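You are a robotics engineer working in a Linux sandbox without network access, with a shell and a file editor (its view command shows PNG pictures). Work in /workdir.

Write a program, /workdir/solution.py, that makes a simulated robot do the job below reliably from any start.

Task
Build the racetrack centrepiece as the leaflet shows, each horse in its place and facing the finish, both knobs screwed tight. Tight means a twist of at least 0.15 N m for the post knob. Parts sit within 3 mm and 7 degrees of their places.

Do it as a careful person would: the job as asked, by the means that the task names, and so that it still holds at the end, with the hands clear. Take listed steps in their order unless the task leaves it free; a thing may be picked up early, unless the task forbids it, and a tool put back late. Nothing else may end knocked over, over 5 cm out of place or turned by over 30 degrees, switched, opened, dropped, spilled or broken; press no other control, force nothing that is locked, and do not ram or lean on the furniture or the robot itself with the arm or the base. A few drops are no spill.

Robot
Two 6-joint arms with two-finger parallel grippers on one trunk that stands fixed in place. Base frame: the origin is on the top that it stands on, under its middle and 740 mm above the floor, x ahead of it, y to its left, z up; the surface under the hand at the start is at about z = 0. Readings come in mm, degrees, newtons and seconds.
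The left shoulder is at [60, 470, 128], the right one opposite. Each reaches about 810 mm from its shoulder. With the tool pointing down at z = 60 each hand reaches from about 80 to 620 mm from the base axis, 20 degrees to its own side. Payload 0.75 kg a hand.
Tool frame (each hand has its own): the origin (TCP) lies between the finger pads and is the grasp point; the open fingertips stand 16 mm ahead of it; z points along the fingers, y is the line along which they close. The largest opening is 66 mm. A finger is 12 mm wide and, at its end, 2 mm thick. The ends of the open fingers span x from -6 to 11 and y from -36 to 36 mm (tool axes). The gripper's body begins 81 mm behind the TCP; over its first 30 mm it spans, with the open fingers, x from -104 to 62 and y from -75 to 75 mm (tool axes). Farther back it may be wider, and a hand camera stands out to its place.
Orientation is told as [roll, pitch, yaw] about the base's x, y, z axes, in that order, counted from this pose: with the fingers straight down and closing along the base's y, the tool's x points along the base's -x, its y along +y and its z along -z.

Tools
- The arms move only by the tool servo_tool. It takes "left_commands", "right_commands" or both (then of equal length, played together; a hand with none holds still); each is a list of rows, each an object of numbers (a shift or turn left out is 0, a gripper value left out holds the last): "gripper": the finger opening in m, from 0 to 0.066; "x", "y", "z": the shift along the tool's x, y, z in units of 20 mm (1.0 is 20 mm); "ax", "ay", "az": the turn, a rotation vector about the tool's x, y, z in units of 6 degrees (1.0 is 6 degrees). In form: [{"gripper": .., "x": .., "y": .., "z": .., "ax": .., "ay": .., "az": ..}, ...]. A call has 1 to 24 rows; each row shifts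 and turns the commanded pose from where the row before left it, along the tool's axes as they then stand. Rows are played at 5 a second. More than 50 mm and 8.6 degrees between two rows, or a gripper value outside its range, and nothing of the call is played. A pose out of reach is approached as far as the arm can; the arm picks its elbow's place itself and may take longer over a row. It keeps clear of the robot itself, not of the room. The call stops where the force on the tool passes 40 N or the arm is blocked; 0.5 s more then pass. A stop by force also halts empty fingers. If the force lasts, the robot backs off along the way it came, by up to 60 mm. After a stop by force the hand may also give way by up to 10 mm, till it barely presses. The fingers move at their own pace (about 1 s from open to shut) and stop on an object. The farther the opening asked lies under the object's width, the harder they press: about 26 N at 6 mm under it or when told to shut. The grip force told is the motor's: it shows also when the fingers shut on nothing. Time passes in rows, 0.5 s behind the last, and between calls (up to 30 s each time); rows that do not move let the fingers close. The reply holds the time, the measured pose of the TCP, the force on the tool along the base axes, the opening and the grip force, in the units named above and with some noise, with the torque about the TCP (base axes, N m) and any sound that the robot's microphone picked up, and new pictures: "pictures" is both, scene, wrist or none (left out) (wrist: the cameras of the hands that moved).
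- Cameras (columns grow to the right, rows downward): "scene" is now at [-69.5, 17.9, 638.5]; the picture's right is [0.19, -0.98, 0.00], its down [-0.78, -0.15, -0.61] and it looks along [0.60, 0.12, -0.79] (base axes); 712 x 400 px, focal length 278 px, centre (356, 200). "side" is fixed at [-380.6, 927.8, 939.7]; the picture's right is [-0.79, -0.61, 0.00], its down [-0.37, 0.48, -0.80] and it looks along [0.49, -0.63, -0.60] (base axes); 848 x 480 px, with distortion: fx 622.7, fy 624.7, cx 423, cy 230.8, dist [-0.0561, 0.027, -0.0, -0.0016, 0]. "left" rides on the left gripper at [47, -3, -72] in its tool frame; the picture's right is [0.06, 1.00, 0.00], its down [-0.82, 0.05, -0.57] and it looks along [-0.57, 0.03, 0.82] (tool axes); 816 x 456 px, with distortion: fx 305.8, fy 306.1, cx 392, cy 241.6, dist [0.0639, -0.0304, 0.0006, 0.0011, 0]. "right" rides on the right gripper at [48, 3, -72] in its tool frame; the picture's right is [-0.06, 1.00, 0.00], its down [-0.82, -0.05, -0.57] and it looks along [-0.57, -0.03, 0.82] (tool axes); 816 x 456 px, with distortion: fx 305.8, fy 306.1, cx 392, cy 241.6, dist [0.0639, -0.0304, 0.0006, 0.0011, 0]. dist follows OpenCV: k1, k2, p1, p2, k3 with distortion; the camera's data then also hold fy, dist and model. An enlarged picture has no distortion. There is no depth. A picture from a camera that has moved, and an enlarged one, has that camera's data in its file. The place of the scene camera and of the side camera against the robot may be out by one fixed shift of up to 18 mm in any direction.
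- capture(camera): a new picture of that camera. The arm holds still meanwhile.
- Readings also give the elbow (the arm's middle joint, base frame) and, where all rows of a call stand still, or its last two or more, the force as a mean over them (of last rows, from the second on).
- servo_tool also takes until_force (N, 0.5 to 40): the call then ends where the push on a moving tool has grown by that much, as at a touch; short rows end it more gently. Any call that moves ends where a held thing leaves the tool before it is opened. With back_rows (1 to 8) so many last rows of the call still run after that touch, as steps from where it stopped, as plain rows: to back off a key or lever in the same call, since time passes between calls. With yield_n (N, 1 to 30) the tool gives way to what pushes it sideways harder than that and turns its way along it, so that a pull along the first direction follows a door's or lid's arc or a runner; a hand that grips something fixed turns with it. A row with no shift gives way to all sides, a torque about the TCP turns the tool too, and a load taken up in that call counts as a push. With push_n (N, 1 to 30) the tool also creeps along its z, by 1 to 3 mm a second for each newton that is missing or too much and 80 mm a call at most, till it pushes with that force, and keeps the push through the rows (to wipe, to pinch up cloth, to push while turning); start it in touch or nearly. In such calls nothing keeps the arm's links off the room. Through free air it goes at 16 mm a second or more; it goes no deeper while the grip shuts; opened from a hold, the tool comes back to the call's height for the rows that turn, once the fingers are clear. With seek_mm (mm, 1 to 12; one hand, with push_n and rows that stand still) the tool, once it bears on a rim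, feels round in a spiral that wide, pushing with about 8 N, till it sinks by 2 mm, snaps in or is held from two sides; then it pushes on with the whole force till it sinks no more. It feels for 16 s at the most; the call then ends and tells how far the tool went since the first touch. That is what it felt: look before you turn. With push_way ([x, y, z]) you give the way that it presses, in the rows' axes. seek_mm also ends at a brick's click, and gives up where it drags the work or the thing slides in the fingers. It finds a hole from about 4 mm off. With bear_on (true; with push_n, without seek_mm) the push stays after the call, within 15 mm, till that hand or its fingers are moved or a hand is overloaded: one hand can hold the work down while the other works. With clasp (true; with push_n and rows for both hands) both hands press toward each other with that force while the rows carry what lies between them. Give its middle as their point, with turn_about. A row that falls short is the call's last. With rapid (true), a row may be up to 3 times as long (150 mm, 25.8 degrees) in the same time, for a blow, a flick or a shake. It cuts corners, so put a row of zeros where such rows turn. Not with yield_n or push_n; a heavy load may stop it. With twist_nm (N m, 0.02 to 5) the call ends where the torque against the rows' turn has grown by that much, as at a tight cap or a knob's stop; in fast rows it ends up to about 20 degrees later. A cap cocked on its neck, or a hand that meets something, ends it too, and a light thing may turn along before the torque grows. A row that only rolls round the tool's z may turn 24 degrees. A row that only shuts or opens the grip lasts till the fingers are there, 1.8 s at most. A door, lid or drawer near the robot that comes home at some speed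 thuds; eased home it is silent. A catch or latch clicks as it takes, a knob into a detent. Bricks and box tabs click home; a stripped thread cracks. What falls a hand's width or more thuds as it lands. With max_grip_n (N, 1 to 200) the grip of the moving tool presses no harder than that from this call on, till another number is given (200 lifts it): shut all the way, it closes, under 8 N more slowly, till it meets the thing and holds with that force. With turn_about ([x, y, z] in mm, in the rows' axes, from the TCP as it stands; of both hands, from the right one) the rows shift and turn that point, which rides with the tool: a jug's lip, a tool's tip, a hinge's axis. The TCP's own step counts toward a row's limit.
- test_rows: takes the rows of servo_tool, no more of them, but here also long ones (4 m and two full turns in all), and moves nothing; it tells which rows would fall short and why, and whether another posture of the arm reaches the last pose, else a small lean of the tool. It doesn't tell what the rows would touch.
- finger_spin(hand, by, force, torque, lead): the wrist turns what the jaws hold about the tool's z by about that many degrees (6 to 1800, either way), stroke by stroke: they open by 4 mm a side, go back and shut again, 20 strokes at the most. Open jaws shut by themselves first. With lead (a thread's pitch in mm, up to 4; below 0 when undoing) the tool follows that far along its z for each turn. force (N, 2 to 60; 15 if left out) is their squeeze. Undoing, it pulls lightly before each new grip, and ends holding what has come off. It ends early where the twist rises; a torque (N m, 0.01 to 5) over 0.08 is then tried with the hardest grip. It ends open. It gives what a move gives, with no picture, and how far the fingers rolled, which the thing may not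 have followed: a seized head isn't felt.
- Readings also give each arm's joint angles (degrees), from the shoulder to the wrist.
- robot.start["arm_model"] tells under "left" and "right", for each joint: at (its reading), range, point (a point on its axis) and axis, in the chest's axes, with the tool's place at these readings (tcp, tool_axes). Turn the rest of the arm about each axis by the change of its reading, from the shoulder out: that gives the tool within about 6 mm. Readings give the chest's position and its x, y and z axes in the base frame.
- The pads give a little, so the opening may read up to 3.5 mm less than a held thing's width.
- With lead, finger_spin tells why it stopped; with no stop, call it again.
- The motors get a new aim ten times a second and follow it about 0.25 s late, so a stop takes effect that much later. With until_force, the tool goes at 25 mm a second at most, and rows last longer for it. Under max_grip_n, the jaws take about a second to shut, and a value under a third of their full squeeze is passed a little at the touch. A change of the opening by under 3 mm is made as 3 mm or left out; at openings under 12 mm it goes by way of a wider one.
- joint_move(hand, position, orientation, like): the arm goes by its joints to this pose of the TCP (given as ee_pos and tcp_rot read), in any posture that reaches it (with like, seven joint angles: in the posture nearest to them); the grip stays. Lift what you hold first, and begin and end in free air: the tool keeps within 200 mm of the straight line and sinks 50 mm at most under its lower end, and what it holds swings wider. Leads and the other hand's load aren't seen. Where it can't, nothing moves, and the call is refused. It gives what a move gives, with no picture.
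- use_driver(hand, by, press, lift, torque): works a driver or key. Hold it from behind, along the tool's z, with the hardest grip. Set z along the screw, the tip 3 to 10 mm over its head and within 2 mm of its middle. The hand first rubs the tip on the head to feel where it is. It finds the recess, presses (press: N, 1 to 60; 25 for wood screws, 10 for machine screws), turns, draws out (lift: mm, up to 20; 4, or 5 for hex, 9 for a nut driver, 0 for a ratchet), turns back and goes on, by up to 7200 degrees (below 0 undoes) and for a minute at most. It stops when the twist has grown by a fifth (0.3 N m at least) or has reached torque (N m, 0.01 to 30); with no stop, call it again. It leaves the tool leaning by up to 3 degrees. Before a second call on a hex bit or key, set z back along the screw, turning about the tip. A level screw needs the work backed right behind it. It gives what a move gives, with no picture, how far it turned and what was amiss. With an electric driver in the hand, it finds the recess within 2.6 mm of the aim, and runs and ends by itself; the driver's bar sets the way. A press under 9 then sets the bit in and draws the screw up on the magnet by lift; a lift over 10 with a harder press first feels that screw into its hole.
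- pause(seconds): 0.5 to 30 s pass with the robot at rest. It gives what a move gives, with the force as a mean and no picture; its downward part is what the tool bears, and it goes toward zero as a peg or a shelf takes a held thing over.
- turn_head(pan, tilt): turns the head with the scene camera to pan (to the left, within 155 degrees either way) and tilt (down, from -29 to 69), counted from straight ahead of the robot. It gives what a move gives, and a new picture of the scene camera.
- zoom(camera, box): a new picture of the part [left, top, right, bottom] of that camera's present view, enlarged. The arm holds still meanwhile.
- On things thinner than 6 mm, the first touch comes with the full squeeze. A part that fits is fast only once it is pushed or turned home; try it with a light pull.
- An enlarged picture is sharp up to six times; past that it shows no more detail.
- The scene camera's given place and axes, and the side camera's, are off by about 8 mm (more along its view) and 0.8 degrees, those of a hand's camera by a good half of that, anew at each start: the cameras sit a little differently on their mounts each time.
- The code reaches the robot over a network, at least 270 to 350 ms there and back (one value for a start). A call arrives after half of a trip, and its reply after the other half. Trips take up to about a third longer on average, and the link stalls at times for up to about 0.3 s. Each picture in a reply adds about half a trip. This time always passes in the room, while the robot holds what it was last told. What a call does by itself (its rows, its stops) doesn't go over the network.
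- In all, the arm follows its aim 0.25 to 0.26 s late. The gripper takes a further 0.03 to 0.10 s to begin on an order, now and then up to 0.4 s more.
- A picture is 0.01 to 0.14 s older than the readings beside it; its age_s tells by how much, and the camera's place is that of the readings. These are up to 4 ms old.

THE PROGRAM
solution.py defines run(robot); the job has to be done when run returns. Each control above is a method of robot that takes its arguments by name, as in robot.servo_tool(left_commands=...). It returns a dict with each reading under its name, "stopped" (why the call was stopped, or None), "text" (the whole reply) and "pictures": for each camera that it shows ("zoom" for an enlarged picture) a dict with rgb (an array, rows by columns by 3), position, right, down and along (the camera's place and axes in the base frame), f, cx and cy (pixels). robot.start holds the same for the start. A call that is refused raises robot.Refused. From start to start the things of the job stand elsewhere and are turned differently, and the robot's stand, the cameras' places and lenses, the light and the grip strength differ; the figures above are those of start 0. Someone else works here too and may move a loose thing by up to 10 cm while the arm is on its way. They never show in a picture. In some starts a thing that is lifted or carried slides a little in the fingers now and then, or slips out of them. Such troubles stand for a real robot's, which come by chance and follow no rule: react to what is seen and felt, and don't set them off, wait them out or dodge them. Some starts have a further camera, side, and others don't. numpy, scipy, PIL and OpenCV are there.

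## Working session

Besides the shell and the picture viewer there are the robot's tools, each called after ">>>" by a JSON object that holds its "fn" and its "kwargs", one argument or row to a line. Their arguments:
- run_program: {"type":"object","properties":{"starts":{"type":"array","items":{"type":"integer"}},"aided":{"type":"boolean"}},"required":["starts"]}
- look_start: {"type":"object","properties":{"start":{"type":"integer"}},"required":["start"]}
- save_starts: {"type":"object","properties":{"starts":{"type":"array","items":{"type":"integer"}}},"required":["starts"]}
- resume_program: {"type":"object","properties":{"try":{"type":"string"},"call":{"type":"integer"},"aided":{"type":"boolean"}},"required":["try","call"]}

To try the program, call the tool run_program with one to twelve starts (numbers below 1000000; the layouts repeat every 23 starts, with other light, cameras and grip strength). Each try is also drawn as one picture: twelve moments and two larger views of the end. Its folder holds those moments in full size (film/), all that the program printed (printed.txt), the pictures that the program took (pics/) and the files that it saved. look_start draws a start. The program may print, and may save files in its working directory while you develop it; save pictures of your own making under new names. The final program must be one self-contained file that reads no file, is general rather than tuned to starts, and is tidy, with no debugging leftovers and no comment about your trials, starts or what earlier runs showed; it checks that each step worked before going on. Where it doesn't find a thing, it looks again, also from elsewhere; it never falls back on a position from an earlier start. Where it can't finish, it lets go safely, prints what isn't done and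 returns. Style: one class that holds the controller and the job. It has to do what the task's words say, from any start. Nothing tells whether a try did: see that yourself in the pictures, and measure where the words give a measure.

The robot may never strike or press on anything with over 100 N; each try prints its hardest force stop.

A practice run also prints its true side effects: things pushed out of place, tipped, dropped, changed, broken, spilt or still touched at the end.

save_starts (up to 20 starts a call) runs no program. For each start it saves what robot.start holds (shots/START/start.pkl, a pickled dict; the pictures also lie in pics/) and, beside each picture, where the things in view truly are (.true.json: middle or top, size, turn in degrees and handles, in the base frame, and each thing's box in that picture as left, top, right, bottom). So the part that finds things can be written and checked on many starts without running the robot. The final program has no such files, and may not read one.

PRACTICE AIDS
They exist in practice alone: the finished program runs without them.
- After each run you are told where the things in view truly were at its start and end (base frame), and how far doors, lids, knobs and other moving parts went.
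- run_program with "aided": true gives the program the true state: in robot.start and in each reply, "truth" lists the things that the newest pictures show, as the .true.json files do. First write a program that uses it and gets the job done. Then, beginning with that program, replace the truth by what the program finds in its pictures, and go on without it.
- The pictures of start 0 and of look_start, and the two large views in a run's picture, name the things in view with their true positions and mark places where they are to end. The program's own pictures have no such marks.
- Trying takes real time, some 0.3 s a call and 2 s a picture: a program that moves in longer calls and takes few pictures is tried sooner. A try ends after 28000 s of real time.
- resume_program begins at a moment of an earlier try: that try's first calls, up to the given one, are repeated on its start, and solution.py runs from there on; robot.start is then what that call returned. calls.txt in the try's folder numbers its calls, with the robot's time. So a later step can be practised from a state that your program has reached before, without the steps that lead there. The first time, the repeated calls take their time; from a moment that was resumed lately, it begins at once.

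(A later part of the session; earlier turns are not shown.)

```bash
cd /workdir && cat src/03_vision.py src/10_core.py
```

```text
# ---------------------------------------------------------------- laying shapes over pictures

# Hue (middle, spread), saturation (least, most) and value (least, most).
PAINTS = {
    "red": ((0, 18), (0.35, 2), (0.08, 2)), "blue": ((222, 24), (0.3, 2), (0.1, 2)),
    "purple": ((285, 36), (0.24, 2), (0.08, 2)), "yellow": ((46, 11), (0.62, 2), (0.25, 2)),
    "leaves": ((105, 50), (0.25, 2), (0.06, 0.62)), "black": ((0, 200), (-1, 0.5), (-1, 0.36)),
    "white": ((0, 200), (-1, 0.36), (0.3, 2)), "gold": ((40, 14), (0.45, 2), (0.08, 2)),
    "grass": ((110, 35), (0.3, 2), (0.15, 2)), "wood": ((30, 14), (0.32, 0.75), (0.2, 2)),
    "tray": ((0, 200), (0.29, 2), (0.1, 2)), "dark": ((0, 200), (-1, 2), (-1, 0.3)), "steel": ((0, 200), (-1, 2), (-1, 2))}
SCATTER = np.r_[np.zeros((1, 6)), np.random.default_rng(0).normal(size=(239, 6))]


def enters(shape, pose, origin, targets, margin=0.0):
    """Where each ray from the origin first meets a shape, as a share of the way to its target; inf for a miss."""
    planes = shape.planes @ inv(pose)
    height = planes[:, :3] @ origin + planes[:, 3] - margin
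    slope = (targets - origin) @ planes[:, :3].T
    with np.errstate(divide="ignore", invalid="ignore"):
        share = -height / slope
    first = np.maximum.reduceat(np.where(slope < 0, share, 0), shape.starts, 1)
    last = np.minimum.reduceat(np.where(slope >= 0, share, np.inf), shape.starts, 1)
    return np.where((first > 0) & (first < last), first, np.inf).min(1)


def in_sight(origin, points, screens):
    """Which points none of the (shape, pose, margin) screens hides."""
    free = np.ones(len(points), bool)
    if len(points):
        rays = unit(points - origin)
        for shape, pose, margin in screens:
            centre = carry(pose, shape.middle) - origin
            near = free & (norm(centre - rays * np.maximum(rays @ centre, 0)[:, None], axis=1) < shape.radius + margin)
            if near.any():
                free[near] = enters(shape, pose, origin, points[near], margin) > 1
    return free


def outline(shape, pose, view, screens=(), count=320):
    """Points on what the view shows of a shape's outline, with their outward directions."""
    camera = view.pose[:3, 3]
    facing = shape.sides @ np.r_[carry(inv(pose), camera), 1] > 0
    rim = np.flatnonzero(facing[:, 0] != facing[:, 1])
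    ends = carry(pose, shape.edges[rim])
    along = ends[:, 1] - ends[:, 0]
    reach = np.cumsum(norm(np.cross(along, unit(ends[:, 0] - camera)), axis=1))
    spacing = max(reach[-1] / count, 0.8)
    marks = np.arange(spacing / 2, reach[-1], spacing)
    edge = np.searchsorted(reach, marks)
    points = ends[edge, 1] - along[edge] * ((reach[edge] - marks) / np.diff(reach, prepend=0)[edge])[:, None]
    outward = unit(np.cross(along[edge], points - camera))
    outward *= np.sign(np.sum(outward * (shape.sides[rim[edge], :, :3].sum(1) @ pose[:3, :3].T), 1))[:, None]
    keep = np.isinf(enters(shape, pose, camera, points + 0.4 * outward))
    whole = max(keep.sum(), 1)
    keep &= in_picture(view, project(view, points), 4) & (unit(points - camera) @ view.pose[:3, 2] > 0.55)
    keep[keep] = in_sight(camera, points[keep], screens)
    return Record(points=points[keep], outward=outward[keep], along=unit(along[edge][keep]),
                  paints=shape.paints[rim[edge]][keep], share=keep.sum() / whole, spacing=spacing)


def paint_match(rgb, paint):
    """From 0 to 1, how well colours agree with a paint."""
    hue, saturation, value = np.moveaxis(cv2.cvtColor(rgb.astype(np.float32) / 255, cv2.COLOR_RGB2HSV), -1, 0)
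    (middle, spread), *ranges = PAINTS[paint]
    match = np.clip((spread - np.abs((hue - middle + 180) % 360 - 180)) / 8 + 0.5, 0, 1)
    for level, (low, high) in zip((saturation, value), ranges):
        match *= np.clip(np.minimum(level - low, high - level) / 0.1 + 0.5, 0, 1)
    return match


def edge_lines(view, shape, pose, screens, reach, count):
    """Looks across a shape's outline in a view; gives the edges met, in mm outwards, and how much each counts."""
    rim = outline(shape, pose, view, screens, count)
    if len(rim.points) < 6:
        return None
    pixels = project(view, rim.points)
    along = unit(project(view, rim.points + 0.1 * rim.along) - pixels)
    across = along[:, ::-1] * (1, -1)
    scale = np.sum((project(view, rim.points + 0.1 * rim.outward) - pixels) * across, 1) / 0.1
    across, scale = across * np.sign(scale)[:, None], np.maximum(np.abs(scale), 0.05)
    half = int(min(reach * np.median(scale), 45)) + 6
    steps = np.arange(-half, half + 1.0)
    spots = pixels[:, None] + steps[:, None] * across[:, None]
    colours = sum(sample(view.rgb, spots + side * along[:, None]).astype(np.float32) for side in (-1.2, 0, 1.2)) / 3
    colours = (colours[:, :-2] + 2 * colours[:, 1:-1] + colours[:, 2:]) / 4
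    jump = norm(colours[:, 2:] - colours[:, :-2], axis=2)
    before, here, after = jump[:, 1:-3], jump[:, 2:-2], jump[:, 3:-1]
    inner, outer = colours[:, :-6], colours[:, 6:]
    contrast = here / ((inner + outer).mean(2) / 2 + 30)
    weight = ((here > before) & (here >= after)) * contrast ** 2 / (contrast ** 2 + 0.07 ** 2)
    weight *= in_picture(view, spots[:, 4:-4], 2)
    for paint in set(rim.paints):
        weight[rim.paints == paint] *= 0.45 + 0.55 * paint_match(inner[rim.paints == paint], paint)
    place = (steps[4:-4] + 0.5 * (before - after) / np.minimum(before - 2 * here + after, -1e-6)) / scale[:, None]
    best = np.argsort(-weight, 1)[:, :6]
    rim.place, rim.weight = np.take_along_axis(place, best, 1), np.take_along_axis(weight, best, 1)
    rim.grain = np.maximum(0.4, 0.8 / scale)
    return rim


def settle(slopes, place, weight, grain, prior, reach):
    """The step, in units of its doubt, that brings the outline onto the most edges.

    Points that alone tell about some way to move, such as the ends of a bar, get a louder voice."""
    count, size = slopes.shape
    firmness, ways = np.linalg.eigh(slopes.T @ slopes + np.eye(size))
    voice = np.sum((slopes @ ways) ** 2 / firmness, 1)
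    voice = 0.5 / count + 0.5 * voice / voice.sum()

    def support(steps, blur):
        gap = place - (steps @ slopes.T)[..., None]
        return weight * np.exp(-0.5 * gap ** 2 / (grain[:, None] ** 2 + blur ** 2))

    def worth(steps, blur):
        return support(steps, blur).max(-1) @ voice - 0.008 * np.sum((steps + prior) ** 2, -1)

    def descend(steps, blurs):
        for blur in blurs:
            shares = support(steps, blur)
            shares /= shares.sum(-1, keepdims=True) + 0.15
            trust = 0.15 / (grain ** 2 + blur ** 2)
            stiffness = np.einsum("kn,ni,nj->kij", shares.sum(-1) * trust, slopes, slopes) + np.eye(size)
            pull = ((shares * place).sum(-1) * trust) @ slopes - prior
            steps = np.linalg.solve(stiffness, pull[..., None])[..., 0]
        best = worth(steps, 0).argmax()
        return steps[best], inv(stiffness[best])

    trials = SCATTER[:int(np.clip(reach * 30, 8, len(SCATTER))), :size]
    trials = trials * min(1, reach / 2.5 / np.sqrt(np.mean(np.sum(slopes ** 2, 1))))
    step, spread = descend(trials[np.argsort(-worth(trials, reach / 7))[:4]], np.geomspace(reach / 5, 0.1, 7))
    if reach > 3:
        scans = step + ways.T[:, None] * np.linspace(-3, 3, 25)[:, None]
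        peaks = scans[np.arange(size), worth(scans, reach / 20).argmax(1)]
        step, spread = descend(np.r_[[step], peaks], (0.7, 0.4, 0.2, 0.1))
    return step, support(step, 0.3).max(-1), voice, spread


def fit_together(members, looks, doubt, pivot, passes=3, count=260):
    """The motion that brings (shape, pose) members onto their outlines in (view, screens) looks.

    doubt holds six spreads, in mm and degrees, along and about the axes of the pivot frame."""
    doubt = np.asarray(doubt, float)
    free = doubt > 0
    radius = max(shape.radius for shape, _ in members)
    reach = 2.5 * np.hypot(doubt[:3].max(), np.radians(doubt[3:].max()) * radius * 0.8)
    total, found = np.zeros(6), Record(move=np.eye(4), score=0.0, share=0.0, spread=doubt, scores=[])
    for _ in range(passes):
        rims = [edge_lines(view, shape, found.move @ pose, [screen for screen in screens if screen[1] is not pose], reach, count)
                for view, screens in looks for shape, pose in members]
        seen = [rim for rim in rims if rim is not None]
        if not seen:
            return Record(move=np.eye(4), score=0.0, share=0.0, spread=doubt, scores=[])
        points, outward, place, weight, grain = (np.concatenate([getattr(rim, name) for rim in seen])
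                                                 for name in ("points", "outward", "place", "weight", "grain"))
        points, outward = carry(inv(pivot), points) - total[:3], outward @ pivot[:3, :3]
        slopes = (np.c_[outward, np.radians(np.cross(points, outward))] * doubt)[:, free]
        step, support, voice, spread = settle(slopes, place, weight, grain, total[free] / doubt[free], reach)
        total[free] += step * doubt[free]
        found.move, found.score = pivot @ motion(total) @ inv(pivot), support @ voice
        found.share, found.spread = max(rim.share for rim in seen), np.zeros(6)
        found.spread[free] = np.sqrt(np.diag(spread)) * doubt[free]
        found.scores = [(len(part), round(float(part.mean()), 2)) for part in np.split(support, np.cumsum([len(rim.points) for rim in seen])[:-1])]
        reach = max(reach / 2.5, 1.5)
    return found


def fit_shape(shape, pose, looks, doubt, pivot=None, **options):
    pivot = shift(*carry(pose, shape.middle)) if pivot is None else pivot
    found = fit_together([(shape, pose)], looks, doubt, pivot, **options)
    found.pose = found.move @ pose
    return found


def stamp(image, view, corners, value):
    """Paints a convex solid's place in a view."""
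    if carry(inv(view.pose), corners)[:, 2].min() > 5:
        cv2.fillConvexPoly(image, cv2.convexHull(project(view, corners).clip(-9999, 9999).astype(np.int32)), value)


def paint_map(view, paint, known, grounds=None):
    """Where a view shows a paint outside the known (shape, pose) pairs and, given grounds, unlike what lies round it."""
    rgb = cv2.GaussianBlur(view.rgb, (0, 0), 0.8)
    found = paint_match(rgb, paint)
    if grounds is not None:
        shrink = min(view.pose[2, 3] / view.focal[0] / 5, 1)
        ground = cv2.medianBlur(cv2.resize(rgb, None, fx=shrink, fy=shrink, interpolation=cv2.INTER_AREA), 21)
        ground = cv2.resize(ground, rgb.shape[1::-1]).astype(np.float32)
        labels = np.zeros(rgb.shape[:2], np.uint8)
        for label, corners in enumerate(grounds, 1):
            stamp(labels, view, corners, label)
        for label in np.unique(labels[labels > 0]):
            ground[labels == label] = np.median(rgb[labels == label], 0)
        unlike = norm(rgb - ground, axis=2) / (ground.mean(2) + 30)
        found *= np.clip(unlike / np.where(labels > 0, 0.3, 0.12) - 0.7, 0, 1)
    for shape, pose in known:
        for solid in shape.solids:
            stamp(found, view, carry(pose, solid), 0)
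    return found


def resting(kind, rest, place, floor):
    """The pose of a part that is turned by rest and lies on a floor with its middle over a place."""
    height = floor - (kind.shape.corners @ rest.T)[:, 2].min()
    return frame(rest, np.r_[np.asarray(place)[:2] - (rest @ kind.shape.middle)[:2], height])


def placings(kind, view, found, seed, floor):
    """Poses near a point in which a part would cover the most of a paint map, each with a handicap for rare rests."""
    span = max(kind.shape.radius / 3, 6)
    shifts = np.stack(np.meshgrid(*[np.linspace(-span, span, min(int(span / 2.5), 8) * 2 + 1)] * 2, 0), -1).reshape(-1, 3)
    trials = []
    for order, rest in enumerate(kind.rests):
        plugged = floor > 0 and rest[2, 2] > 0.99
        pose = resting(kind, rest, (0, 0), floor - kind.foot * plugged)
        centre = carry(pose, kind.core.mean(0))
        place = onto_level(view, project(view, seed), centre[2])[0] * (1, 1, 0)
        sweep = 360 / len(kind.symmetry) if abs(rest[2, 2]) > 0.99 else 360
        poses = frame(turn(2, np.arange(0, sweep, min(400 / kind.shape.radius, 24))), place) @ shift(*-centre[:2]) @ pose
        cover = sample(found, project(view, carry(poses, kind.core)[:, None] + shifts[:, None])).mean(2)
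        cover -= 0.001 * norm(shifts, axis=1)
        for k in np.argsort(-cover.max(1))[:15 if kind.round else 4]:
            trials.append((cover[k].max(), shift(*shifts[cover[k].argmax()]) @ poses[k], 0.1 * (order > 0)))
    most = max(trial[0] for trial in trials)
    return [trial[1:] for trial in trials if trial[0] > max(0.3, 0.75 * most)]

class Builder:
    """Holds the controller and the job."""

    def __init__(self, robot):
        self.robot = robot
        self.reading = dict(robot.start)
        self.arm = {hand: self.describe_arm(hand) for hand in HANDS}
        self.board = None
        self.scene_pose = None
        self.sightings = []
        self.parts = []
        self.trays = []
        self.refused = []
        self.bench = self.leaflet = None

    # ------------------------------------------------------------ talking to the robot

    def call(self, control, **arguments):
        reply = getattr(self.robot, control)(**arguments)
        self.reading.update(reply)
        if "the commanded pose is now the measured one" in reply["text"]:
            for hand in HANDS:
                if hand + "_commands" in arguments or arguments.get("hand") == hand:
                    self.arm[hand].command = self.read_pose(hand)
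        return reply

    def read_pose(self, hand):
        angles = Rotation.from_euler("xyz", self.reading[hand + "_tcp_rot"], degrees=True)
        return frame(angles.as_matrix() @ TOOL_DOWN, self.reading[hand + "_ee_pos"])

    def read_joints(self, hand):
        """The motors' angles; those worked out from the tool's pose are the finer ones."""
        told = np.array(self.reading[hand + "_joint angles"])[JOINTS]
        fine = self.inverse(hand, self.read_pose(hand))
        return fine if np.all(np.abs(fine - told) < 1.0) else told

    def opening(self, hand):
        return self.reading[hand + "_gripper_width"]

    # ------------------------------------------------------------ kinematics

    def describe_arm(self, hand):
        start = self.robot.start
        model = start["arm_model"][hand]
        point, at = np.array(model["point"]), model["at"]
        upper = point[3] - point[1]
        ahead = np.cross(model["axis"][1], (0, 0, 1))
        arm = Record(
            side=np.sign(model["axis"][0][2]), shoulder=point[1] + start["chest position"],
            upper=norm(upper), fore=norm(point[5] - point[3]), hand=norm(point[5] - model["tcp"]),
            bend=np.degrees(np.arctan2(upper @ ahead, upper[2])) - at[1],
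            limits=np.array(model["range"])[JOINTS].T,
            offsets=np.zeros(6), sag=np.zeros(3), picture=start["pictures"][hand],
            told_mount=inv(self.read_pose(hand)) @ told_pose(start["pictures"][hand]),
            command=self.read_pose(hand), held=None)
        arm.mount = arm.told_mount
        return arm

    def links(self, hand, joints):
        """Elbow, wrist and tool frame for joint angles (any leading shape)."""
        arm = self.arm[hand]
        q = np.moveaxis(np.asarray(joints, float), -1, 0)
        waist = turn(2, arm.side * q[0])
        elbow = arm.shoulder + (waist @ turn(1, q[1] + arm.bend))[..., 2] * arm.upper
        forearm = waist @ turn(1, q[1] + q[2] - 90)
        wrist = elbow + forearm[..., 0] * arm.fore
        tool = forearm @ turn(0, arm.side * q[3]) @ turn(1, q[4]) @ turn(0, arm.side * q[5]) @ TOOL_ON_WRIST
        return elbow, wrist, frame(tool, wrist + tool[..., 2] * arm.hand)

    def forward(self, hand, joints):
        return self.links(hand, joints)[2]

    def inverse(self, hand, pose):
        """Joint angles for tool frames, elbow up and wrist bent down; NaN out of reach."""
        arm = self.arm[hand]
        wrist = pose[..., :3, 3] - pose[..., :3, 2] * arm.hand - arm.shoulder
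        span, waist = norm(wrist, axis=-1), heading(wrist)
        with np.errstate(invalid="ignore"):
            fold = np.arccos((span ** 2 - arm.upper ** 2 - arm.fore ** 2) / (2 * arm.upper * arm.fore))
            rise = np.arccos((span ** 2 + arm.upper ** 2 - arm.fore ** 2) / (2 * span * arm.upper))
        shoulder = np.degrees(np.arccos(wrist[..., 2] / span) - rise) - arm.bend
        elbow = np.degrees(fold) + arm.bend
        forearm = turn(2, waist) @ turn(1, shoulder + elbow - 90)
        rest = np.swapaxes(forearm, -1, -2) @ pose[..., :3, :3] @ TOOL_ON_WRIST.T
        return np.stack([arm.side * waist, shoulder, elbow,
                         arm.side * np.degrees(np.arctan2(rest[..., 1, 0], -rest[..., 2, 0])),
                         np.degrees(np.arccos(np.clip(rest[..., 0, 0], -1, 1))),
                         arm.side * np.degrees(np.arctan2(rest[..., 0, 1], rest[..., 0, 2]))], -1)

    def joint_error(self, hand, joints, offsets=None, sag=None):
        """How far the links stand from the motors' readings: fixed offsets and sag under their weight."""
        arm = self.arm[hand]
        offsets, sag = (arm.offsets, arm.sag) if offsets is None else (offsets, sag)
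        elbow, wrist, tool = self.links(hand, joints)
        out = unit((wrist - arm.shoulder) * (1, 1, 0))
        middle = (wrist + tool[..., :3, 3]) / 2
        error = np.broadcast_to(offsets, np.shape(joints)).copy()
        error[..., 1] += sag[0] * (np.sum((middle - arm.shoulder) * out, -1) - 450) / 450
        error[..., 2] += sag[1] * (np.sum((middle - elbow) * out, -1) - 290) / 290
        error[..., 4] += sag[2] * np.sum(tool[..., :3, 2] * out, -1)
        return error

    def joints(self, hand):
        """The links' true angles."""
        motors = self.read_joints(hand)
        return motors + self.joint_error(hand, motors)

    def tool(self, hand):
        """The tool's true frame."""
        return self.forward(hand, self.joints(hand))

    # ------------------------------------------------------------ moving

    def rows_to(self, hand, aims, grip=None):
        """servo_tool rows that lead the commanded pose through these motor angles."""
        arm = self.arm[hand]
        rows = []
        for target in self.forward(hand, aims):
            whole = amount(inv(arm.command) @ target)
            pieces = int(max(norm(whole[:3]) / 49, norm(whole[3:]) / 8.5)) + 1
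            for pose in blend(arm.command, target, np.arange(1, pieces + 1) / pieces):
                step = amount(inv(arm.command) @ pose) / (20, 20, 20, 6, 6, 6)
                rows.append(dict(zip(("x", "y", "z", "ax", "ay", "az"), map(float, step))))
                arm.command = pose
        if grip is not None:
            rows[0]["gripper"] = float(np.clip(grip, 0, WIDEST)) / 1000
        return rows

    def restart_command(self, hand, joints):
        """A short move by the joints, after which the commanded pose is exactly known; tells whether it was made."""
        arm = self.arm[hand]
        aim = self.with_lag(hand, [joints])[-1]
        before, arm.command = arm.command, self.forward(hand, aim)
        angles = Rotation.from_matrix(arm.command[:3, :3] @ TOOL_DOWN).as_euler("xyz", degrees=True)
        try:
            self.call("joint_move", hand=hand, position=arm.command[:3, 3].tolist(), orientation=angles.tolist(),
                      like=np.insert(aim, 2, 0).tolist())
        except self.robot.Refused as refusal:
            print("  REFUSED", str(refusal)[:150])  #D
            arm.command = before
            return False
        return True

    def nudge(self, hand, pose):
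        """Moves the tool by a few millimetres through free air, as exactly as the arm can."""
        joints = self.inverse(hand, pose)
        if np.isnan(joints).any() or not self.restart_command(hand, joints):
            self.glide(hand, pose, speed=5, rest=1)

    def friction(self, hand, joints):
        """How far the aims have to lead the motors to bear the arm's weight, and how much more to move them."""
        arm = self.arm[hand]
        elbow, wrist, tool = self.links(hand, joints)
        out = unit((wrist - arm.shoulder) * (1, 1, 0))
        levers = np.array([elbow - arm.shoulder, wrist - elbow, tool[:3, 3] - wrist]) @ out / 300
        load = np.array([0, levers @ (1, 0.75, 0.3), levers @ (0, 0.32, 0.15), 0, 0.35 * levers[2], 0])
        return -load, np.array([0.17, 0.33 + 0.6 * abs(load[1]), 0.41, 0.22, 0.21, 0.22])

    def with_lag(self, hand, path):
        """Motor aims that make the links follow a path in spite of friction; the first only takes up the slack."""
        path = np.asarray(path, float)
        wanted = path - self.joint_error(hand, path - self.arm[hand].offsets)
        stands = self.read_joints(hand)
        weight, drag = self.friction(hand, stands)
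        way = np.zeros(6)
        aims = [stands + weight + 0.8 * drag * np.clip((wanted[0] - stands) / 0.1, -1, 1)]
        for angles in wanted:
            moves = np.abs(angles - stands) > 0.06
            way = np.where(moves, np.sign(angles - stands), way)
            stands = np.where(moves | (way * (angles - stands) > 0), angles, stands)
            weight, drag = self.friction(hand, stands)
            aims.append(stands + weight + way * drag)
        return np.array(aims)

    def follow(self, hand, path, grip=None, rest=0, picture=False, **options):
        """Plays a path of true joint angles, one a row."""
        arm = self.arm[hand]
        if np.isnan(path).any():
            raise Trouble(f"the {hand} arm does not reach")
        rows = self.rows_to(hand, self.with_lag(hand, path), grip) + [{}] * rest
        while rows:
            batch, rows = rows[:24], rows[24:]
            extra = {"pictures": "wrist"} if picture and not rows else {}
            reply = self.call("servo_tool", **{hand + "_commands": batch}, **options, **extra)
            short = "out of reach" in reply["text"]
            if short:
                self.refused.append((hand, arm.command))
            if short or reply["stopped"]:
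                self.restart_command(hand, self.joints(hand))
                break
        self.check_hold(hand)
        if short:
            raise Trouble(f"the {hand} arm fell short")
        return reply

    def check_hold(self, hand):
        arm = self.arm[hand]
        if arm.held and self.opening(hand) < 0.3 * arm.held.width:
            part, arm.held = arm.held.part, None
            raise Trouble(f"the {part.name} slipped out", lost=part)

    def pace(self, hand, waypoints, speed=40.0, spin=8.0):
        """Cuts a path of joint angles into rows of at most speed mm and spin degrees, easing in and out."""
        waypoints = np.asarray(waypoints, float)
        if np.isnan(waypoints).any():
            raise Trouble(f"the {hand} arm does not reach")
        fine = np.concatenate([np.linspace(a, b, 12, endpoint=False) for a, b in zip(waypoints, waypoints[1:])]
                              + [waypoints[-1:]])
        poses = self.forward(hand, fine)
        steps = amount(inv(poses[:-1]) @ poses[1:])
        cost = np.max([norm(steps[:, :3], axis=1) / speed, norm(steps[:, 3:], axis=1) / spin,
                       np.abs(np.diff(fine, axis=0)).max(1) / (1.8 * spin)], 0)
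        done = np.r_[0, np.cumsum(cost + 1e-9)]
        if done[-1] > 2:
            marks = np.r_[np.linspace(0.5, done[-1] - 0.6, int(np.ceil(done[-1] - 1.1)) + 1), done[-1] - 0.12, done[-1]]
        else:
            marks = np.linspace(0, done[-1], int(np.ceil(done[-1])) + 1)[1:]
        return np.stack([np.interp(marks, done, column) for column in fine.T], -1)

    def swing(self, hand, *waypoints, speed=40.0, spin=8.0, **options):
        """Moves by the joints through waypoints."""
        return self.follow(hand, self.pace(hand, [self.joints(hand), *waypoints], speed, spin), **options)

    def line(self, hand, start, end):
        """Joint angles along the tool's straight way between two frames."""
        step = amount(inv(start) @ end)
        count = int(max(norm(step[:3]) / 15, norm(step[3:]) / 8)) + 1
        return self.inverse(hand, blend(start, end, np.arange(1, count + 1) / count))

    def glide(self, hand, pose, speed=12.0, spin=4.0, **options):
        """Moves the tool straight to a frame."""
        return self.swing(hand, *self.line(hand, self.tool(hand), pose), speed=speed, spin=spin, **options)

    def roll(self, hand, degrees):
        """Turns the last joint alone."""
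        count = int(abs(degrees) / 23) + 1
        self.arm[hand].command = self.arm[hand].command @ frame(turn(2, degrees))
        return self.call("servo_tool", **{hand + "_commands": [{"az": float(degrees) / count / 6}] * count})

    def grip(self, hand, width, **options):
        return self.call("servo_tool", **{hand + "_commands": [{"gripper": float(np.clip(width, 0, WIDEST)) / 1000}]},
                         **options)
```

```bash
cd /workdir && cat src/20_calib.py src/30_plan.py src/40_find.py
```

```text
    # ------------------------------------------------------------ finding the board and calibrating on it

    def scene_view(self, reply, key):
        picture = reply["pictures"][key]
        return make_view(picture, told_pose(picture) if self.scene_pose is None else self.scene_pose)

    def hand_view(self, hand, picture):
        return make_view(picture, self.tool(hand) @ self.arm[hand].mount)

    def wrist_view(self, hand, reply=None):
        reply = reply if reply and hand in reply.get("pictures", {}) else self.call("capture", camera=hand)
        return self.hand_view(hand, reply["pictures"][hand])

    def zoom(self, camera, points, margin=1.15):
        """An enlarged picture that holds these points."""
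        whole = self.overview if camera == "scene" else self.hand_view(camera, self.arm[camera].picture)
        pixels = project(whole, points)
        size = np.array(whole.rgb.shape[1::-1])
        half = np.clip((np.ptp(pixels, axis=0) * margin / size).max(), 1 / 6, 1) * size / 2
        middle = np.clip((pixels.min(0) + pixels.max(0)) / 2, half, size - half)
        box = np.r_[np.floor(middle - half), np.ceil(middle + half)].clip(0, np.r_[size, size])
        return make_view(self.call("zoom", camera=camera, box=[int(edge) for edge in box])["pictures"]["zoom"], whole.pose)

    def rough_board(self, view):
        """Lays the two green strips of the board over a whole scene picture."""
        red, green, blue = np.moveaxis(view.rgb.astype(np.float32), -1, 0)
        grass = cv2.GaussianBlur(((green - np.maximum(red, blue)) > 0.1 * (green + 20)).astype(np.float32), (0, 0), 1.2)
        x, y = (grid.ravel() for grid in np.meshgrid(np.arange(BOARD_X[0] - 30, BOARD_X[1] + 30, 14),
                                                     np.arange(BOARD_Y[0] - 30, BOARD_Y[1] + 30, 10)))
        strips = ((x > BOARD_X[0]) & (x < BOARD_X[1]) & (y > BOARD_Y[0]) & (y < BOARD_Y[1]) & (np.abs(y) > TRACK_Y))
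        spots = onto_level(view, np.argwhere(grass > 0.8)[:, ::-1], BOARD_HEIGHT) if (grass > 0.8).any() else []
        if len(spots) < 50:
            return None
        middle = (np.mean(BOARD_X), np.mean(BOARD_Y), 0)
        best = np.r_[np.median(spots, 0)[:2], 0]
        for reach, step, swing, swing_step in ((120, 20, 180, 12), (24, 6, 12, 3), (6, 2, 3, 1)):
            shifts = np.arange(-reach, reach + 1, step)
            trials = best + np.stack(np.meshgrid(shifts, shifts, np.arange(-swing, swing + 1, swing_step)), -1).reshape(-1, 3)
            poses = frame(turn(2, trials[:, 2]), np.c_[trials[:, :2], np.full(len(trials), BOARD_HEIGHT)]) @ shift(*np.negative(middle))
            scores = np.concatenate([sample(grass, project(view, carry(part, np.c_[x, y, 0 * x]))) @ (2.0 * strips - 1)
                                     for part in np.array_split(poses, 20)])
            best = trials[scores.argmax()]
        return poses[scores.argmax()] if scores.max() > 0.4 * strips.sum() else None

    def camera_by_holes(self, view, slack, widest=31):
        """The camera's frame in the board's, from the holes in its picture; slack is the prediction's doubt in mm."""
        spots = dark_spots(view.rgb, widest)
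        holes = carry(self.board, HOLES)
        if len(spots) < 6:
            return None
        seen = onto_level(view, spots, self.board[2, 3])[:, :2]
        spot, hole = np.nonzero(norm(seen[:, None] - holes[:, :2], axis=2) < slack)
        best = (0, None)
        for angle in np.linspace(-1, 1, 5) * slack / 8:
            for scale in 1 + np.linspace(-1, 1, 5) * slack / 450:
                laid = (holes[None, :, :2] - holes[hole, None, :2]) @ turn(2, angle)[:2, :2].T * scale + seen[spot, None]
                gaps = norm(laid[:, :, None] - seen, axis=3)
                scores = np.maximum(0, 1 - gaps.min(2) / 8).sum(1)
                if len(scores) and scores.max() > best[0]:
                    best = (scores.max(), gaps[scores.argmax()])
        if best[1] is None:
            return None
        gaps, limit, step = best[1], 7, np.zeros(6)
        for limit_after in (8, 4, 2, 1.2, 1.0):
            found = gaps.min(1) < limit
            if found.sum() < 5:
                return None
            points, pixels = holes[found], spots[gaps.argmin(1)[found]]
            result = least_squares(lambda s: (project(view, points, view.pose @ motion(s)) - pixels).ravel(),
                                   step, loss="soft_l1", f_scale=0.3)
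            step = result.x
            gaps, limit = norm(project(view, holes, view.pose @ motion(step))[:, None] - spots, axis=2), limit_after
        found = gaps.min(1) < limit
        if found.sum() < 8 or np.linalg.svd(holes[found] - holes[found].mean(0))[1][1] < 60:
            return None
        return Record(pose=inv(self.board) @ view.pose @ motion(step), doubt=0.3 ** 2 * inv(result.jac.T @ result.jac))

    def find_board(self):
        """Turns the head to the board and ties the scene camera to it."""
        for pan, tilt in ((None, None), (0, 55), (25, 55), (-25, 55), (0, 40), (0, 68)):
            self.scene_pose = None
            reply = self.call("capture", camera="scene") if pan is None else self.call("turn_head", pan=pan, tilt=tilt)
            view = self.scene_view(reply, "scene")
            self.board = self.rough_board(view)
            if self.board is None:
                continue
            towards = carry(self.board, (-140, -40, 0)) - view.pose[:3, 3]
            self.overview = self.scene_view(self.call("turn_head", pan=float(heading(towards)), tilt=58.0), "scene")
            corners = [(x, y, 0) for x in BOARD_X for y in BOARD_Y]
            camera = self.camera_by_holes(self.zoom("scene", carry(self.board, corners), 1.05), 40, 21)
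            if camera is not None:
                self.scene_on_board = camera.pose
                self.overview.pose = self.scene_pose = self.board @ self.scene_on_board
                return
        raise Trouble("the board was not found")

    def solve_calibration(self):
        """Fits joint offsets, sag, camera mounts and the board's place to all sightings of the board."""
        first = self.board
        doubt = np.r_[8, 8, 8, 1, np.tile([1, 1.2, 1.5, 4, 4, 4, 4, 4, 7, 0.4, 0.4, 0.4, 0.5, 0.5, 0.5], 2)]
        doubt[:4] = (40, 40, 0.7, 5)
        groups = {hand: [np.array(column) for column in zip(*[s[1:] for s in self.sightings if s[0] == hand])]
                  for hand in HANDS}

        def unpack(values):
            board = shift(z=BOARD_HEIGHT - first[2, 3]) @ first @ motion(np.r_[values[:3], 0, 0, values[3]])
            return board, dict(zip(HANDS, values[4:].reshape(2, -1)))

        def misfit(values):
            board, arms = unpack(values)
            out = [values / doubt]
            for hand, own in arms.items():
                if groups[hand]:
                    motors, cameras, weights = groups[hand]
                    tools = self.forward(hand, motors + self.joint_error(hand, motors, own[:6], own[12:]))
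                    gap = amount(inv(tools @ self.arm[hand].told_mount @ motion(own[6:12])) @ board @ cameras)
                    out.append((weights @ gap[..., None]).ravel())
            return np.concatenate(out)

        result = least_squares(misfit, np.zeros(len(doubt)), loss="soft_l1", f_scale=2.0, x_scale=doubt)
        self.board, arms = unpack(result.x)
        for hand, own in arms.items():
            arm = self.arm[hand]
            arm.offsets, arm.mount, arm.sag = own[:6], arm.told_mount @ motion(own[6:12]), own[12:]
        self.overview.pose = self.scene_pose = self.board @ self.scene_on_board
        return result

    def tool_frame(self, hand, point, lean=0.0, bearing=0.0, roll=0.0):
        """A tool frame at a point; the fingers lean towards a bearing counted from the arm's own line."""
        along = heading(np.asarray(point, float) - self.arm[hand].shoulder)
        return frame(turn(2, along + bearing) @ turn(1, -lean) @ turn(2, roll - bearing) @ TOOL_DOWN, point)

    def parked(self, hand):
        """A posture beside the work in which the hand's camera watches the board, once that has been found."""
        arm = self.arm[hand]
        if self.board is None:
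            return self.inverse(hand, self.tool_frame(hand, arm.shoulder * (1, 1, 0) + (270, 0, 300), 10))
        middle = carry(self.board, (-130, 0, 0))
        side = np.sign(arm.shoulder[1])
        point = np.array([330, side * max(abs(arm.shoulder[1]), side * middle[1] + 430), 280])
        lean = angle_between(middle - point - (0, 0, 70), (0, 0, -1)) - 40
        return self.inverse(hand, frame(turn(2, heading(middle - point)) @ turn(1, -lean) @ TOOL_DOWN, point))

    def park(self, hand):
        """Takes a hand out of the other's way and out of the scene camera's."""
        if np.abs(self.joints(hand) - self.parked(hand)).max() > 6:
            self.travel(hand, self.parked(hand), None if self.arm[hand].held else WIDEST)

    def wake(self, hand):
        """Draws the arm in from wherever it starts."""
        parked = self.parked(hand)
        self.swing(hand, np.r_[self.joints(hand)[0], parked[1:]], parked, grip=WIDEST)
        self.restart_command(hand, parked)

    def note_sighting(self, hand, view):
        """Adds a hand camera's view of the board to the calibration."""
        camera = self.camera_by_holes(view, 50 if sum(s[0] == hand for s in self.sightings) < 2 else 25)
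        if camera is not None:
            wobble = np.diag(np.square([0.5, 0.5, 0.5, 0.1, 0.1, 0.1]))
            self.sightings.append((hand, self.read_joints(hand), camera.pose, inv(np.linalg.cholesky(camera.doubt + wobble))))
            self.solve_calibration()
        print("  sighting", hand, None if camera is None else amount(inv(view.pose) @ self.board @ camera.pose), None if camera is None else amount(inv(self.tool(hand) @ self.arm[hand].mount) @ self.board @ camera.pose))  #D

    def calibrate(self, hand):
        """Looks at the board from a spread of postures, near and far."""
        arm = self.arm[hand]
        foot, side = arm.shoulder * (1, 1, 0), arm.side
        middle = carry(self.board, (-130, 0, 0))
        full, bearing = norm((middle - foot)[:2]), heading(middle - foot)
        poses = []
        for short, aside, height, lean, way, roll in (
                (100, 0, 230, 0, 0, 0), (60, 0, 150, 20, 0, 50), (10, -4, 130, 25, 40, 110), (40, 5, 140, 25, 90, 20),
                (170, 3, 170, 0, 0, -20), (30, -5, 130, 25, -80, -60), (0, 0, 140, 30, -20, -120), (130, 0, 190, 25, 0, 0)):
            span = min(full - short, 525 + 160 * np.sin(np.radians(lean)) * np.cos(np.radians(way)))
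            point = foot + turn(2, bearing + aside) @ (span, 0, height)
            poses.append(self.tool_frame(hand, point, lean, way * side, roll * side))
        for joints in self.inverse(hand, np.array(poses)):
            if np.isnan(joints).any() or joints[4] < 22:
                continue
            reply = self.swing(hand, joints, rest=1, picture=True)
            self.note_sighting(hand, self.wrist_view(hand, reply))
        self.swing(hand, self.parked(hand), rest=2)
        self.note_sighting(hand, self.zoom(hand, carry(self.board, HOLES)))

    # ------------------------------------------------------------ keeping clear

    def arm_shapes(self, hand):
        """The arm as it stands, as (shape, pose) pairs."""
        arm = self.arm[hand]
        elbow, wrist, tool = self.links(hand, self.joints(hand))
        shapes = [(PALM_SHAPE, tool), (fingers(round(self.opening(hand))), tool)]
        for start, end, shape in ((arm.shoulder, elbow, UPPER_ARM), (elbow, wrist, FOREARM)):
            x, y = unit(end - start), unit(np.cross((0, 0, 1), wrist - arm.shoulder))
            shapes.append((shape, frame(np.c_[x, y, np.cross(x, y)], start)))
        return shapes

    def floors(self):
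        return [(TABLE, np.eye(4)), (BOARD, self.board)] + [(TRAY.shape, tray) for tray in self.trays]

    def fixtures(self):
        return ([(LEAFLET, self.leaflet), (POLE, np.eye(4))]
                + [(ARM_BASE, shift(*self.arm[hand].shoulder[:2])) for hand in HANDS])

    def lying_about(self, without=()):
        return [(part.kind.shape, part.pose) for part in self.parts
                if part.pose is not None and not any(part is other for other in without)]

    def world(self, hand, without=(), other_parked=False):
        """The planes of all that this hand has to keep clear of."""
        def planes(shapes):
            return np.concatenate([shape.bulk @ inv(pose) for shape, pose in shapes])

        loose = self.lying_about(without) + [(SURROUNDINGS, self.bench)]
        other = [] if other_parked else self.arm_shapes(OTHER[hand])
        return Record(floors=planes(self.floors()), things=planes(loose + self.fixtures() + other),
                      by_links=planes(loose + self.fixtures()[:2] + other))

    def clearances(self, hand, world, joints, opening, load=None):
        """Columns: fingers to floors, fingers to things, palm and links to floors, to things, to the arm itself."""
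        arm = self.arm[hand]
        elbow, wrist, tool = self.links(hand, joints)
        tips = fingers(round(opening)).skins + ([] if load is None else [load])
        balls = np.linspace(np.broadcast_to(arm.shoulder, elbow.shape), elbow, 7)[2:], np.linspace(elbow, wrist, 7)[1:]
        links = (np.concatenate(balls) @ world.by_links[..., :3].reshape(-1, 3).T + world.by_links[..., 3].ravel())
        links = links.reshape(links.shape[:2] + world.by_links.shape[:2]).max(3).min((0, 2)) - 38
        corners = carry(tool, np.concatenate([PALM[0], PALM[2], PALM[3]]))
        own = []
        for start, end, radius in ((arm.shoulder, elbow, 36), (elbow, wrist, 24)):
            start, axis = np.broadcast_to(start, end.shape)[:, None], (end - start)[:, None]
            share = np.clip(np.sum((corners - start) * axis, -1) / np.sum(axis * axis, -1), 0, 1)
            own.append(norm(corners - start - share[..., None] * axis, axis=-1).min(1) - radius)
        return np.stack([gaps(world.floors, tool, tips, 80.0), gaps(world.things, tool, tips),
                         gaps(world.floors, tool, PALM_SKIN),
                         np.minimum(gaps(world.things, tool, PALM_SKIN), links), np.min(own, 0)], 1)

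    def strain(self, hand, joints):
        """How awkward a posture is; inf where the arm cannot be trusted to take it."""
        arm = self.arm[hand]
        joints = np.asarray(joints, float)
        motors = joints - arm.offsets
        fold = motors[..., 2] - arm.bend
        low, high = arm.limits + [[25], [-25]] * np.array([1, 0.2, 0.3, 3.2, 0.1, 0.2])
        with np.errstate(invalid="ignore"):
            fine = np.all((motors > low) & (motors < high), -1) & (motors[..., 4] > 20) & (fold > 17)
        cost = ((np.maximum(45 - fold, 0) / 20) ** 2 + (np.maximum(np.abs(motors[..., 4] - 75) - 30, 0) / 20) ** 2
                + (motors[..., 3] / 75) ** 2 + (motors[..., 5] / 220) ** 2 + (np.maximum(fold - 140, 0) / 20) ** 2)
        return np.where(fine, cost, np.inf)

    def raised(self, hand, joints, height):
        """The posture with the tool that much higher, drawn in as far as the arm needs."""
        arm = self.arm[hand]
        pose = shift(z=height) @ self.forward(hand, joints)
        wrist = pose[:3, 3] - pose[:3, 2] * arm.hand - arm.shoulder
        longest = max(580, norm(wrist - (0, 0, height)))
        excess = max(norm(wrist[:2]) - np.sqrt(max(longest ** 2 - wrist[2] ** 2, 0)), 0)
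        return self.inverse(hand, shift(*(-excess * unit(wrist[:2]))) @ pose)

    def route(self, hand, goal, world, opening, load=None):
        """Waypoints of joint angles that lead to the goal with as much room to spare as can be had, or None."""
        start = self.joints(hand)
        ends = self.clearances(hand, world, np.array([start, goal]), opening, load)
        places = self.forward(hand, np.array([start, goal]))[:, :3, 3]
        scale = np.array([9, 8, 6, 2.5, 3, 1.5])
        known = {}

        def is_free(a, b, growth):
            key = a.tobytes() + b.tobytes()
            if key not in known:
                steps = np.linspace(a, b, int(norm((b - a) * scale) / 18) + 2)
                known[key] = (norm(self.forward(hand, steps)[:, None, :3, 3] - places, axis=2),
                              self.clearances(hand, world, steps, opening, load))
            away, room = known[key]
            eased = np.minimum(ends - 2, 0.7 * ends)[None] + growth * np.maximum(away - 25, 0)[..., None]
            return np.all(room > np.minimum(eased.min(1), np.array([200, 125, 230, 125, 27]) * growth))

        def options(joints):
            poses = [self.raised(hand, joints, height) for height in (35, 70, 120, 190, 270)]
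            poses += [self.inverse(hand, self.forward(hand, joints) @ shift(z=-back)) for back in (60, 130)]
            return [[]] + [[q] for q in poses if np.isfinite(self.strain(hand, q))]

        middles = [[]]
        for waist, roll in ((start, start), (goal, goal), ((start + goal) / 2,) * 2, (start, goal), (goal, start)):
            for reach, height in ((330, 260), (330, 380), (460, 300)):
                middle = self.inverse(hand, self.tool_frame(hand, self.arm[hand].shoulder * (1, 1, 0) + (reach, 0, height), 15))
                middles.append([np.r_[waist[0], middle[1:5], roll[5]]])
        paths = [[start, *a, *m, *b, goal] for a, m, b in product(options(start), middles, options(goal))]
        paths.sort(key=lambda path: norm(np.diff(path, axis=0) * scale, axis=1).sum() + 20 * len(path))
        for growth, path in product((0.22, 0.12, 0.05), paths):
            if all(is_free(a, b, growth) for a, b in zip(path, path[1:])):
                print("  route", growth, len(path)) if growth < 0.2 else 0  #D
                return path[1:]
        return None

    def travel(self, hand, goal, opening=None):
        """Takes the hand, with what it holds, through free air to a posture."""
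        held = self.arm[hand].held
        width = max(self.opening(hand), opening or 0)
        load = None if held is None else carry(held.in_hand, held.part.kind.shape.corners)
        path = self.route(hand, goal, self.world(hand, [held.part] if held else []), width, load)
        if path is None:
            raise Trouble(f"no free way for the {hand} arm")
        if self.swing(hand, *path, grip=opening)["stopped"]:
            raise Trouble(f"the {hand} arm was stopped on its way")
        self.restart_command(hand, goal)

    def viewpoints(self, hand, point, distance, slants=(0, 25, 50)):
        """Safe postures whose hand camera sees a point clear of the fingers, the handiest first, with their rays."""
        arm = self.arm[hand]
        bearing, slant, roll = (grid.ravel() for grid in np.meshgrid(np.arange(0, 360, 30), slants, np.arange(0, 360, 45)))
        rays = turn(2, bearing) @ turn(1, -slant) @ turn(2, roll) @ TOOL_DOWN
        cameras = frame(rays @ turn(1, 18), point - distance * rays[..., 2])
        joints = self.inverse(hand, cameras @ shift(*-arm.mount[:3, 3]))
        cost = self.strain(hand, joints) + slant / 50
        order = np.argsort(cost)[:np.isfinite(cost).sum()]
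        if len(order):
            room = self.clearances(hand, self.world(hand, other_parked=True), joints[order], WIDEST)
            order = order[np.all(room > (30, 25, 30, 25, 10), 1)]
        return joints[order], rays[order, :, 2]


    # ------------------------------------------------------------ finding the parts

    def panorama(self):
        """The scene camera's whole view, put together from nine enlargements."""
        whole = self.scene_view(self.call("capture", camera="scene"), "scene")
        height, width = whole.rgb.shape[:2]
        view = Record(rgb=cv2.resize(whole.rgb, None, fx=3, fy=3), pose=whole.pose, dist=whole.dist,
                      focal=whole.focal * 3, centre=whole.centre * 3 + 1)
        columns, rows = (np.round(np.linspace(0, size, 4)).astype(int).tolist() for size in (width, height))
        for top, bottom in zip(rows, rows[1:]):
            for left, right in zip(columns, columns[1:]):
                tile = self.scene_view(self.call("zoom", camera="scene", box=[left, top, right, bottom]), "zoom")
                gain = whole.rgb[top:bottom, left:right].mean((0, 1)) / tile.rgb.mean((0, 1))
                scale = view.focal / tile.focal
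                cv2.warpAffine((tile.rgb * gain).clip(0, 255).astype(np.uint8),
                               np.c_[np.diag(scale), view.centre - scale * tile.centre],
                               view.rgb.shape[1::-1], view.rgb, cv2.INTER_LINEAR, cv2.BORDER_TRANSPARENT)
        return view

    def floor_at(self, points):
        """The height of the table, the board or a tray under points."""
        height = np.zeros(np.shape(points)[:-1])
        for shape, pose in self.floors()[1:]:
            local = carry(inv(pose), points)[..., :2]
            over = np.all((local > shape.corners.min(0)[:2]) & (local < shape.corners.max(0)[:2]), -1)
            height = np.where(over, pose[2, 3], height)
        return height

    def grounds(self):
        """The corners of the evenly coloured faces that parts may lie on."""
        slabs = [carry(pose, shape.corners) for shape, pose in self.floors()[1:]]
        return slabs + [slab[1::2] for slab in slabs] + [carry(self.board, strip) for strip in GRASS.solids]

    def screens(self, view, without=()):
        """All that may hide something in a view, as (shape, pose, margin)."""
        shapes = [(shape, pose, 1.0) for shape, pose in self.lying_about(without)]
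        shapes += [(shape, pose, 0.0) for shape, pose in self.fixtures()]
        for hand in HANDS:
            palm, tips, *links = self.arm_shapes(hand)
            own = norm(carry(palm[1], self.arm[hand].mount[:3, 3]) - view.pose[:3, 3]) < 20
            shapes += [(*tips, 1.0)] if own else [(*tips, 2.0), (*palm, 4.0)] + [(*link, 0.0) for link in links]
        return shapes

    @staticmethod
    def fit_resting(kind, pose, looks, slack, **options):
        """Fits a part that rests on something level."""
        yaw = 0 if kind.round and abs(pose[2, 2]) > 0.99 else np.degrees(slack / kind.shape.radius) * 1.3
        return fit_shape(kind.shape, pose, looks, (slack, slack, 1.0, 0, 0, yaw), **options)

    def seeds(self, kind, view, found, near, within):
        """Points on the bench where a paint map is densest."""
        grid = carry(self.bench, np.stack(np.meshgrid(np.arange(*WORK_X, 3.0), np.arange(*WORK_Y, 3.0), 0), -1)[:, :, 0])
        grid[..., 2] = self.floor_at(grid) + 14
        pixels = project(view, grid)
        seen = in_picture(view, pixels) & (unit(grid - view.pose[:3, 3]) @ view.pose[:3, 2] > 0.5)
        if near is not None:
            seen &= norm(grid[..., :2] - near[:2], axis=-1) < within
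        density = cv2.GaussianBlur(sample(found, pixels) * seen, (0, 0), kind.shape.radius / 9)
        window = np.ones((int(kind.shape.radius / 4) * 2 + 1,) * 2, np.uint8)
        peaks = (density >= cv2.dilate(density, window)) & (density > 0.11)
        return grid[peaks][np.argsort(-density[peaks] / grid[peaks][:, 2])[:10]]

    def search(self, kind, views, near=None, within=150.0, without=(), guesses=()):
        """Fits of a kind of part at guessed poses and on the first view's unexplained patches of paint, best first."""
        looks = [(view, self.screens(view, without)) for view in views]
        view, screens = looks[0]
        known = [screen[:2] for screen in screens] + [(SURROUNDINGS, self.bench)]
        if kind.paint not in ("black", "white"):
            known = [(shape, pose) for shape, pose in known if shape.coats[0] not in ("black", "table")]
        if kind is TRAY:
            found = cv2.morphologyEx(paint_map(view, kind.paint, known + [(BOARD, self.board)]), cv2.MORPH_CLOSE, np.ones((25, 25)))
        else:
            found = paint_map(view, kind.paint, known, self.grounds())
        groups = [[(pose, -0.1)] for pose in guesses] + [
            placings(kind, view, found, seed, float(self.floor_at(seed)))
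            for seed in self.seeds(kind, view, found, near, within)]
        fits = []
        for group in filter(None, groups):
            trials = [(self.fit_resting(kind, pose, looks, 3.0, passes=2, count=110), handicap) for pose, handicap in group]
            first, handicap = max(trials, key=lambda trial: trial[0].score - trial[1])
            away = unit((first.pose[:3, 3] - view.pose[:3, 3]) * (1, 1, 0)) * min(kind.shape.radius / 8, 9)
            best = max((self.fit_resting(kind, shift(*(away * way)) @ first.pose, looks, 2.0) for way in (0, -1, 1)),
                       key=lambda fit: fit.score)
            best.cover = sample(found, project(view, carry(best.pose, kind.core))).mean()
            best.worth = best.score - handicap - 0.5 * max(0.8 - best.share, 0) - max(0.5 - best.cover, 0) * (handicap >= 0)
            fits.append(best)
        return sorted(fits, key=lambda fit: -fit.worth)

    def slots(self, name):
        """Where parts of this kind may sit in the trays."""
        trays = [pose for tray in self.trays for pose in tray @ TRAY.symmetry if pose[:3, 0] @ self.bench[:3, 0] > 0.5]
        return [tray @ shift(x, y) for tray in trays for x, y in SLOTS.get(name, ())]

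    def note_parts(self, view, names=tuple(KINDS)):
        """Gives the parts of these kinds whose places are unknown the best fits in a view, paint by paint."""
        for paint in PAINTS:
            lost = [part for part in self.parts if part.pose is None and part.name in names and part.kind.paint == paint]
            fits = [(fit.worth + KINDS[name].shape.radius / 400, name, fit.pose) for name in {part.name for part in lost}
                    for fit in self.search(KINDS[name], [view], guesses=self.slots(name)) if fit.worth > 0.48]
            for _, name, pose in sorted(fits, key=lambda fit: -fit[0]):
                core = carry(pose, KINDS[name].core)
                part = next((part for part in lost if part.name == name and part.pose is None), None)
                if part and all(np.isfinite(enters(other.kind.shape, other.pose, view.pose[:3, 3], core, 1.5)).mean() < 0.45
                                for other in lost if other.pose is not None):
                    part.pose = pose

    def survey(self):
        """Finds the leaflet, the trays and the parts."""
        view = self.panorama()
        self.bench = self.board.copy()
        self.leaflet = self.bench @ shift(-150, 190, -BOARD_HEIGHT)
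        screens = [screen for screen in self.screens(view) if screen[0] is not LEAFLET] + [(BOARD, self.board, 0.0)]
        starts = [self.leaflet @ motion((x, y, 0, 0, 0, yaw)) for x in (-36, -12, 12, 36) for y in (-14, 10) for yaw in (-2, 2)]
        self.leaflet = max((fit_shape(LEAFLET, pose, [(view, screens)], (8, 8, 0, 0, 0, 2), passes=4) for pose in starts),
                           key=lambda fit: fit.score).pose
        self.trays = [fit.pose for fit in self.search(TRAY, [view])[:2] if fit.worth > 0.3]
        self.parts = [Record(name=name, kind=KINDS[name], pose=None, plugged=False, step=None, tight=False)
                      for name, *_ in STEPS]
        self.note_parts(view)
```

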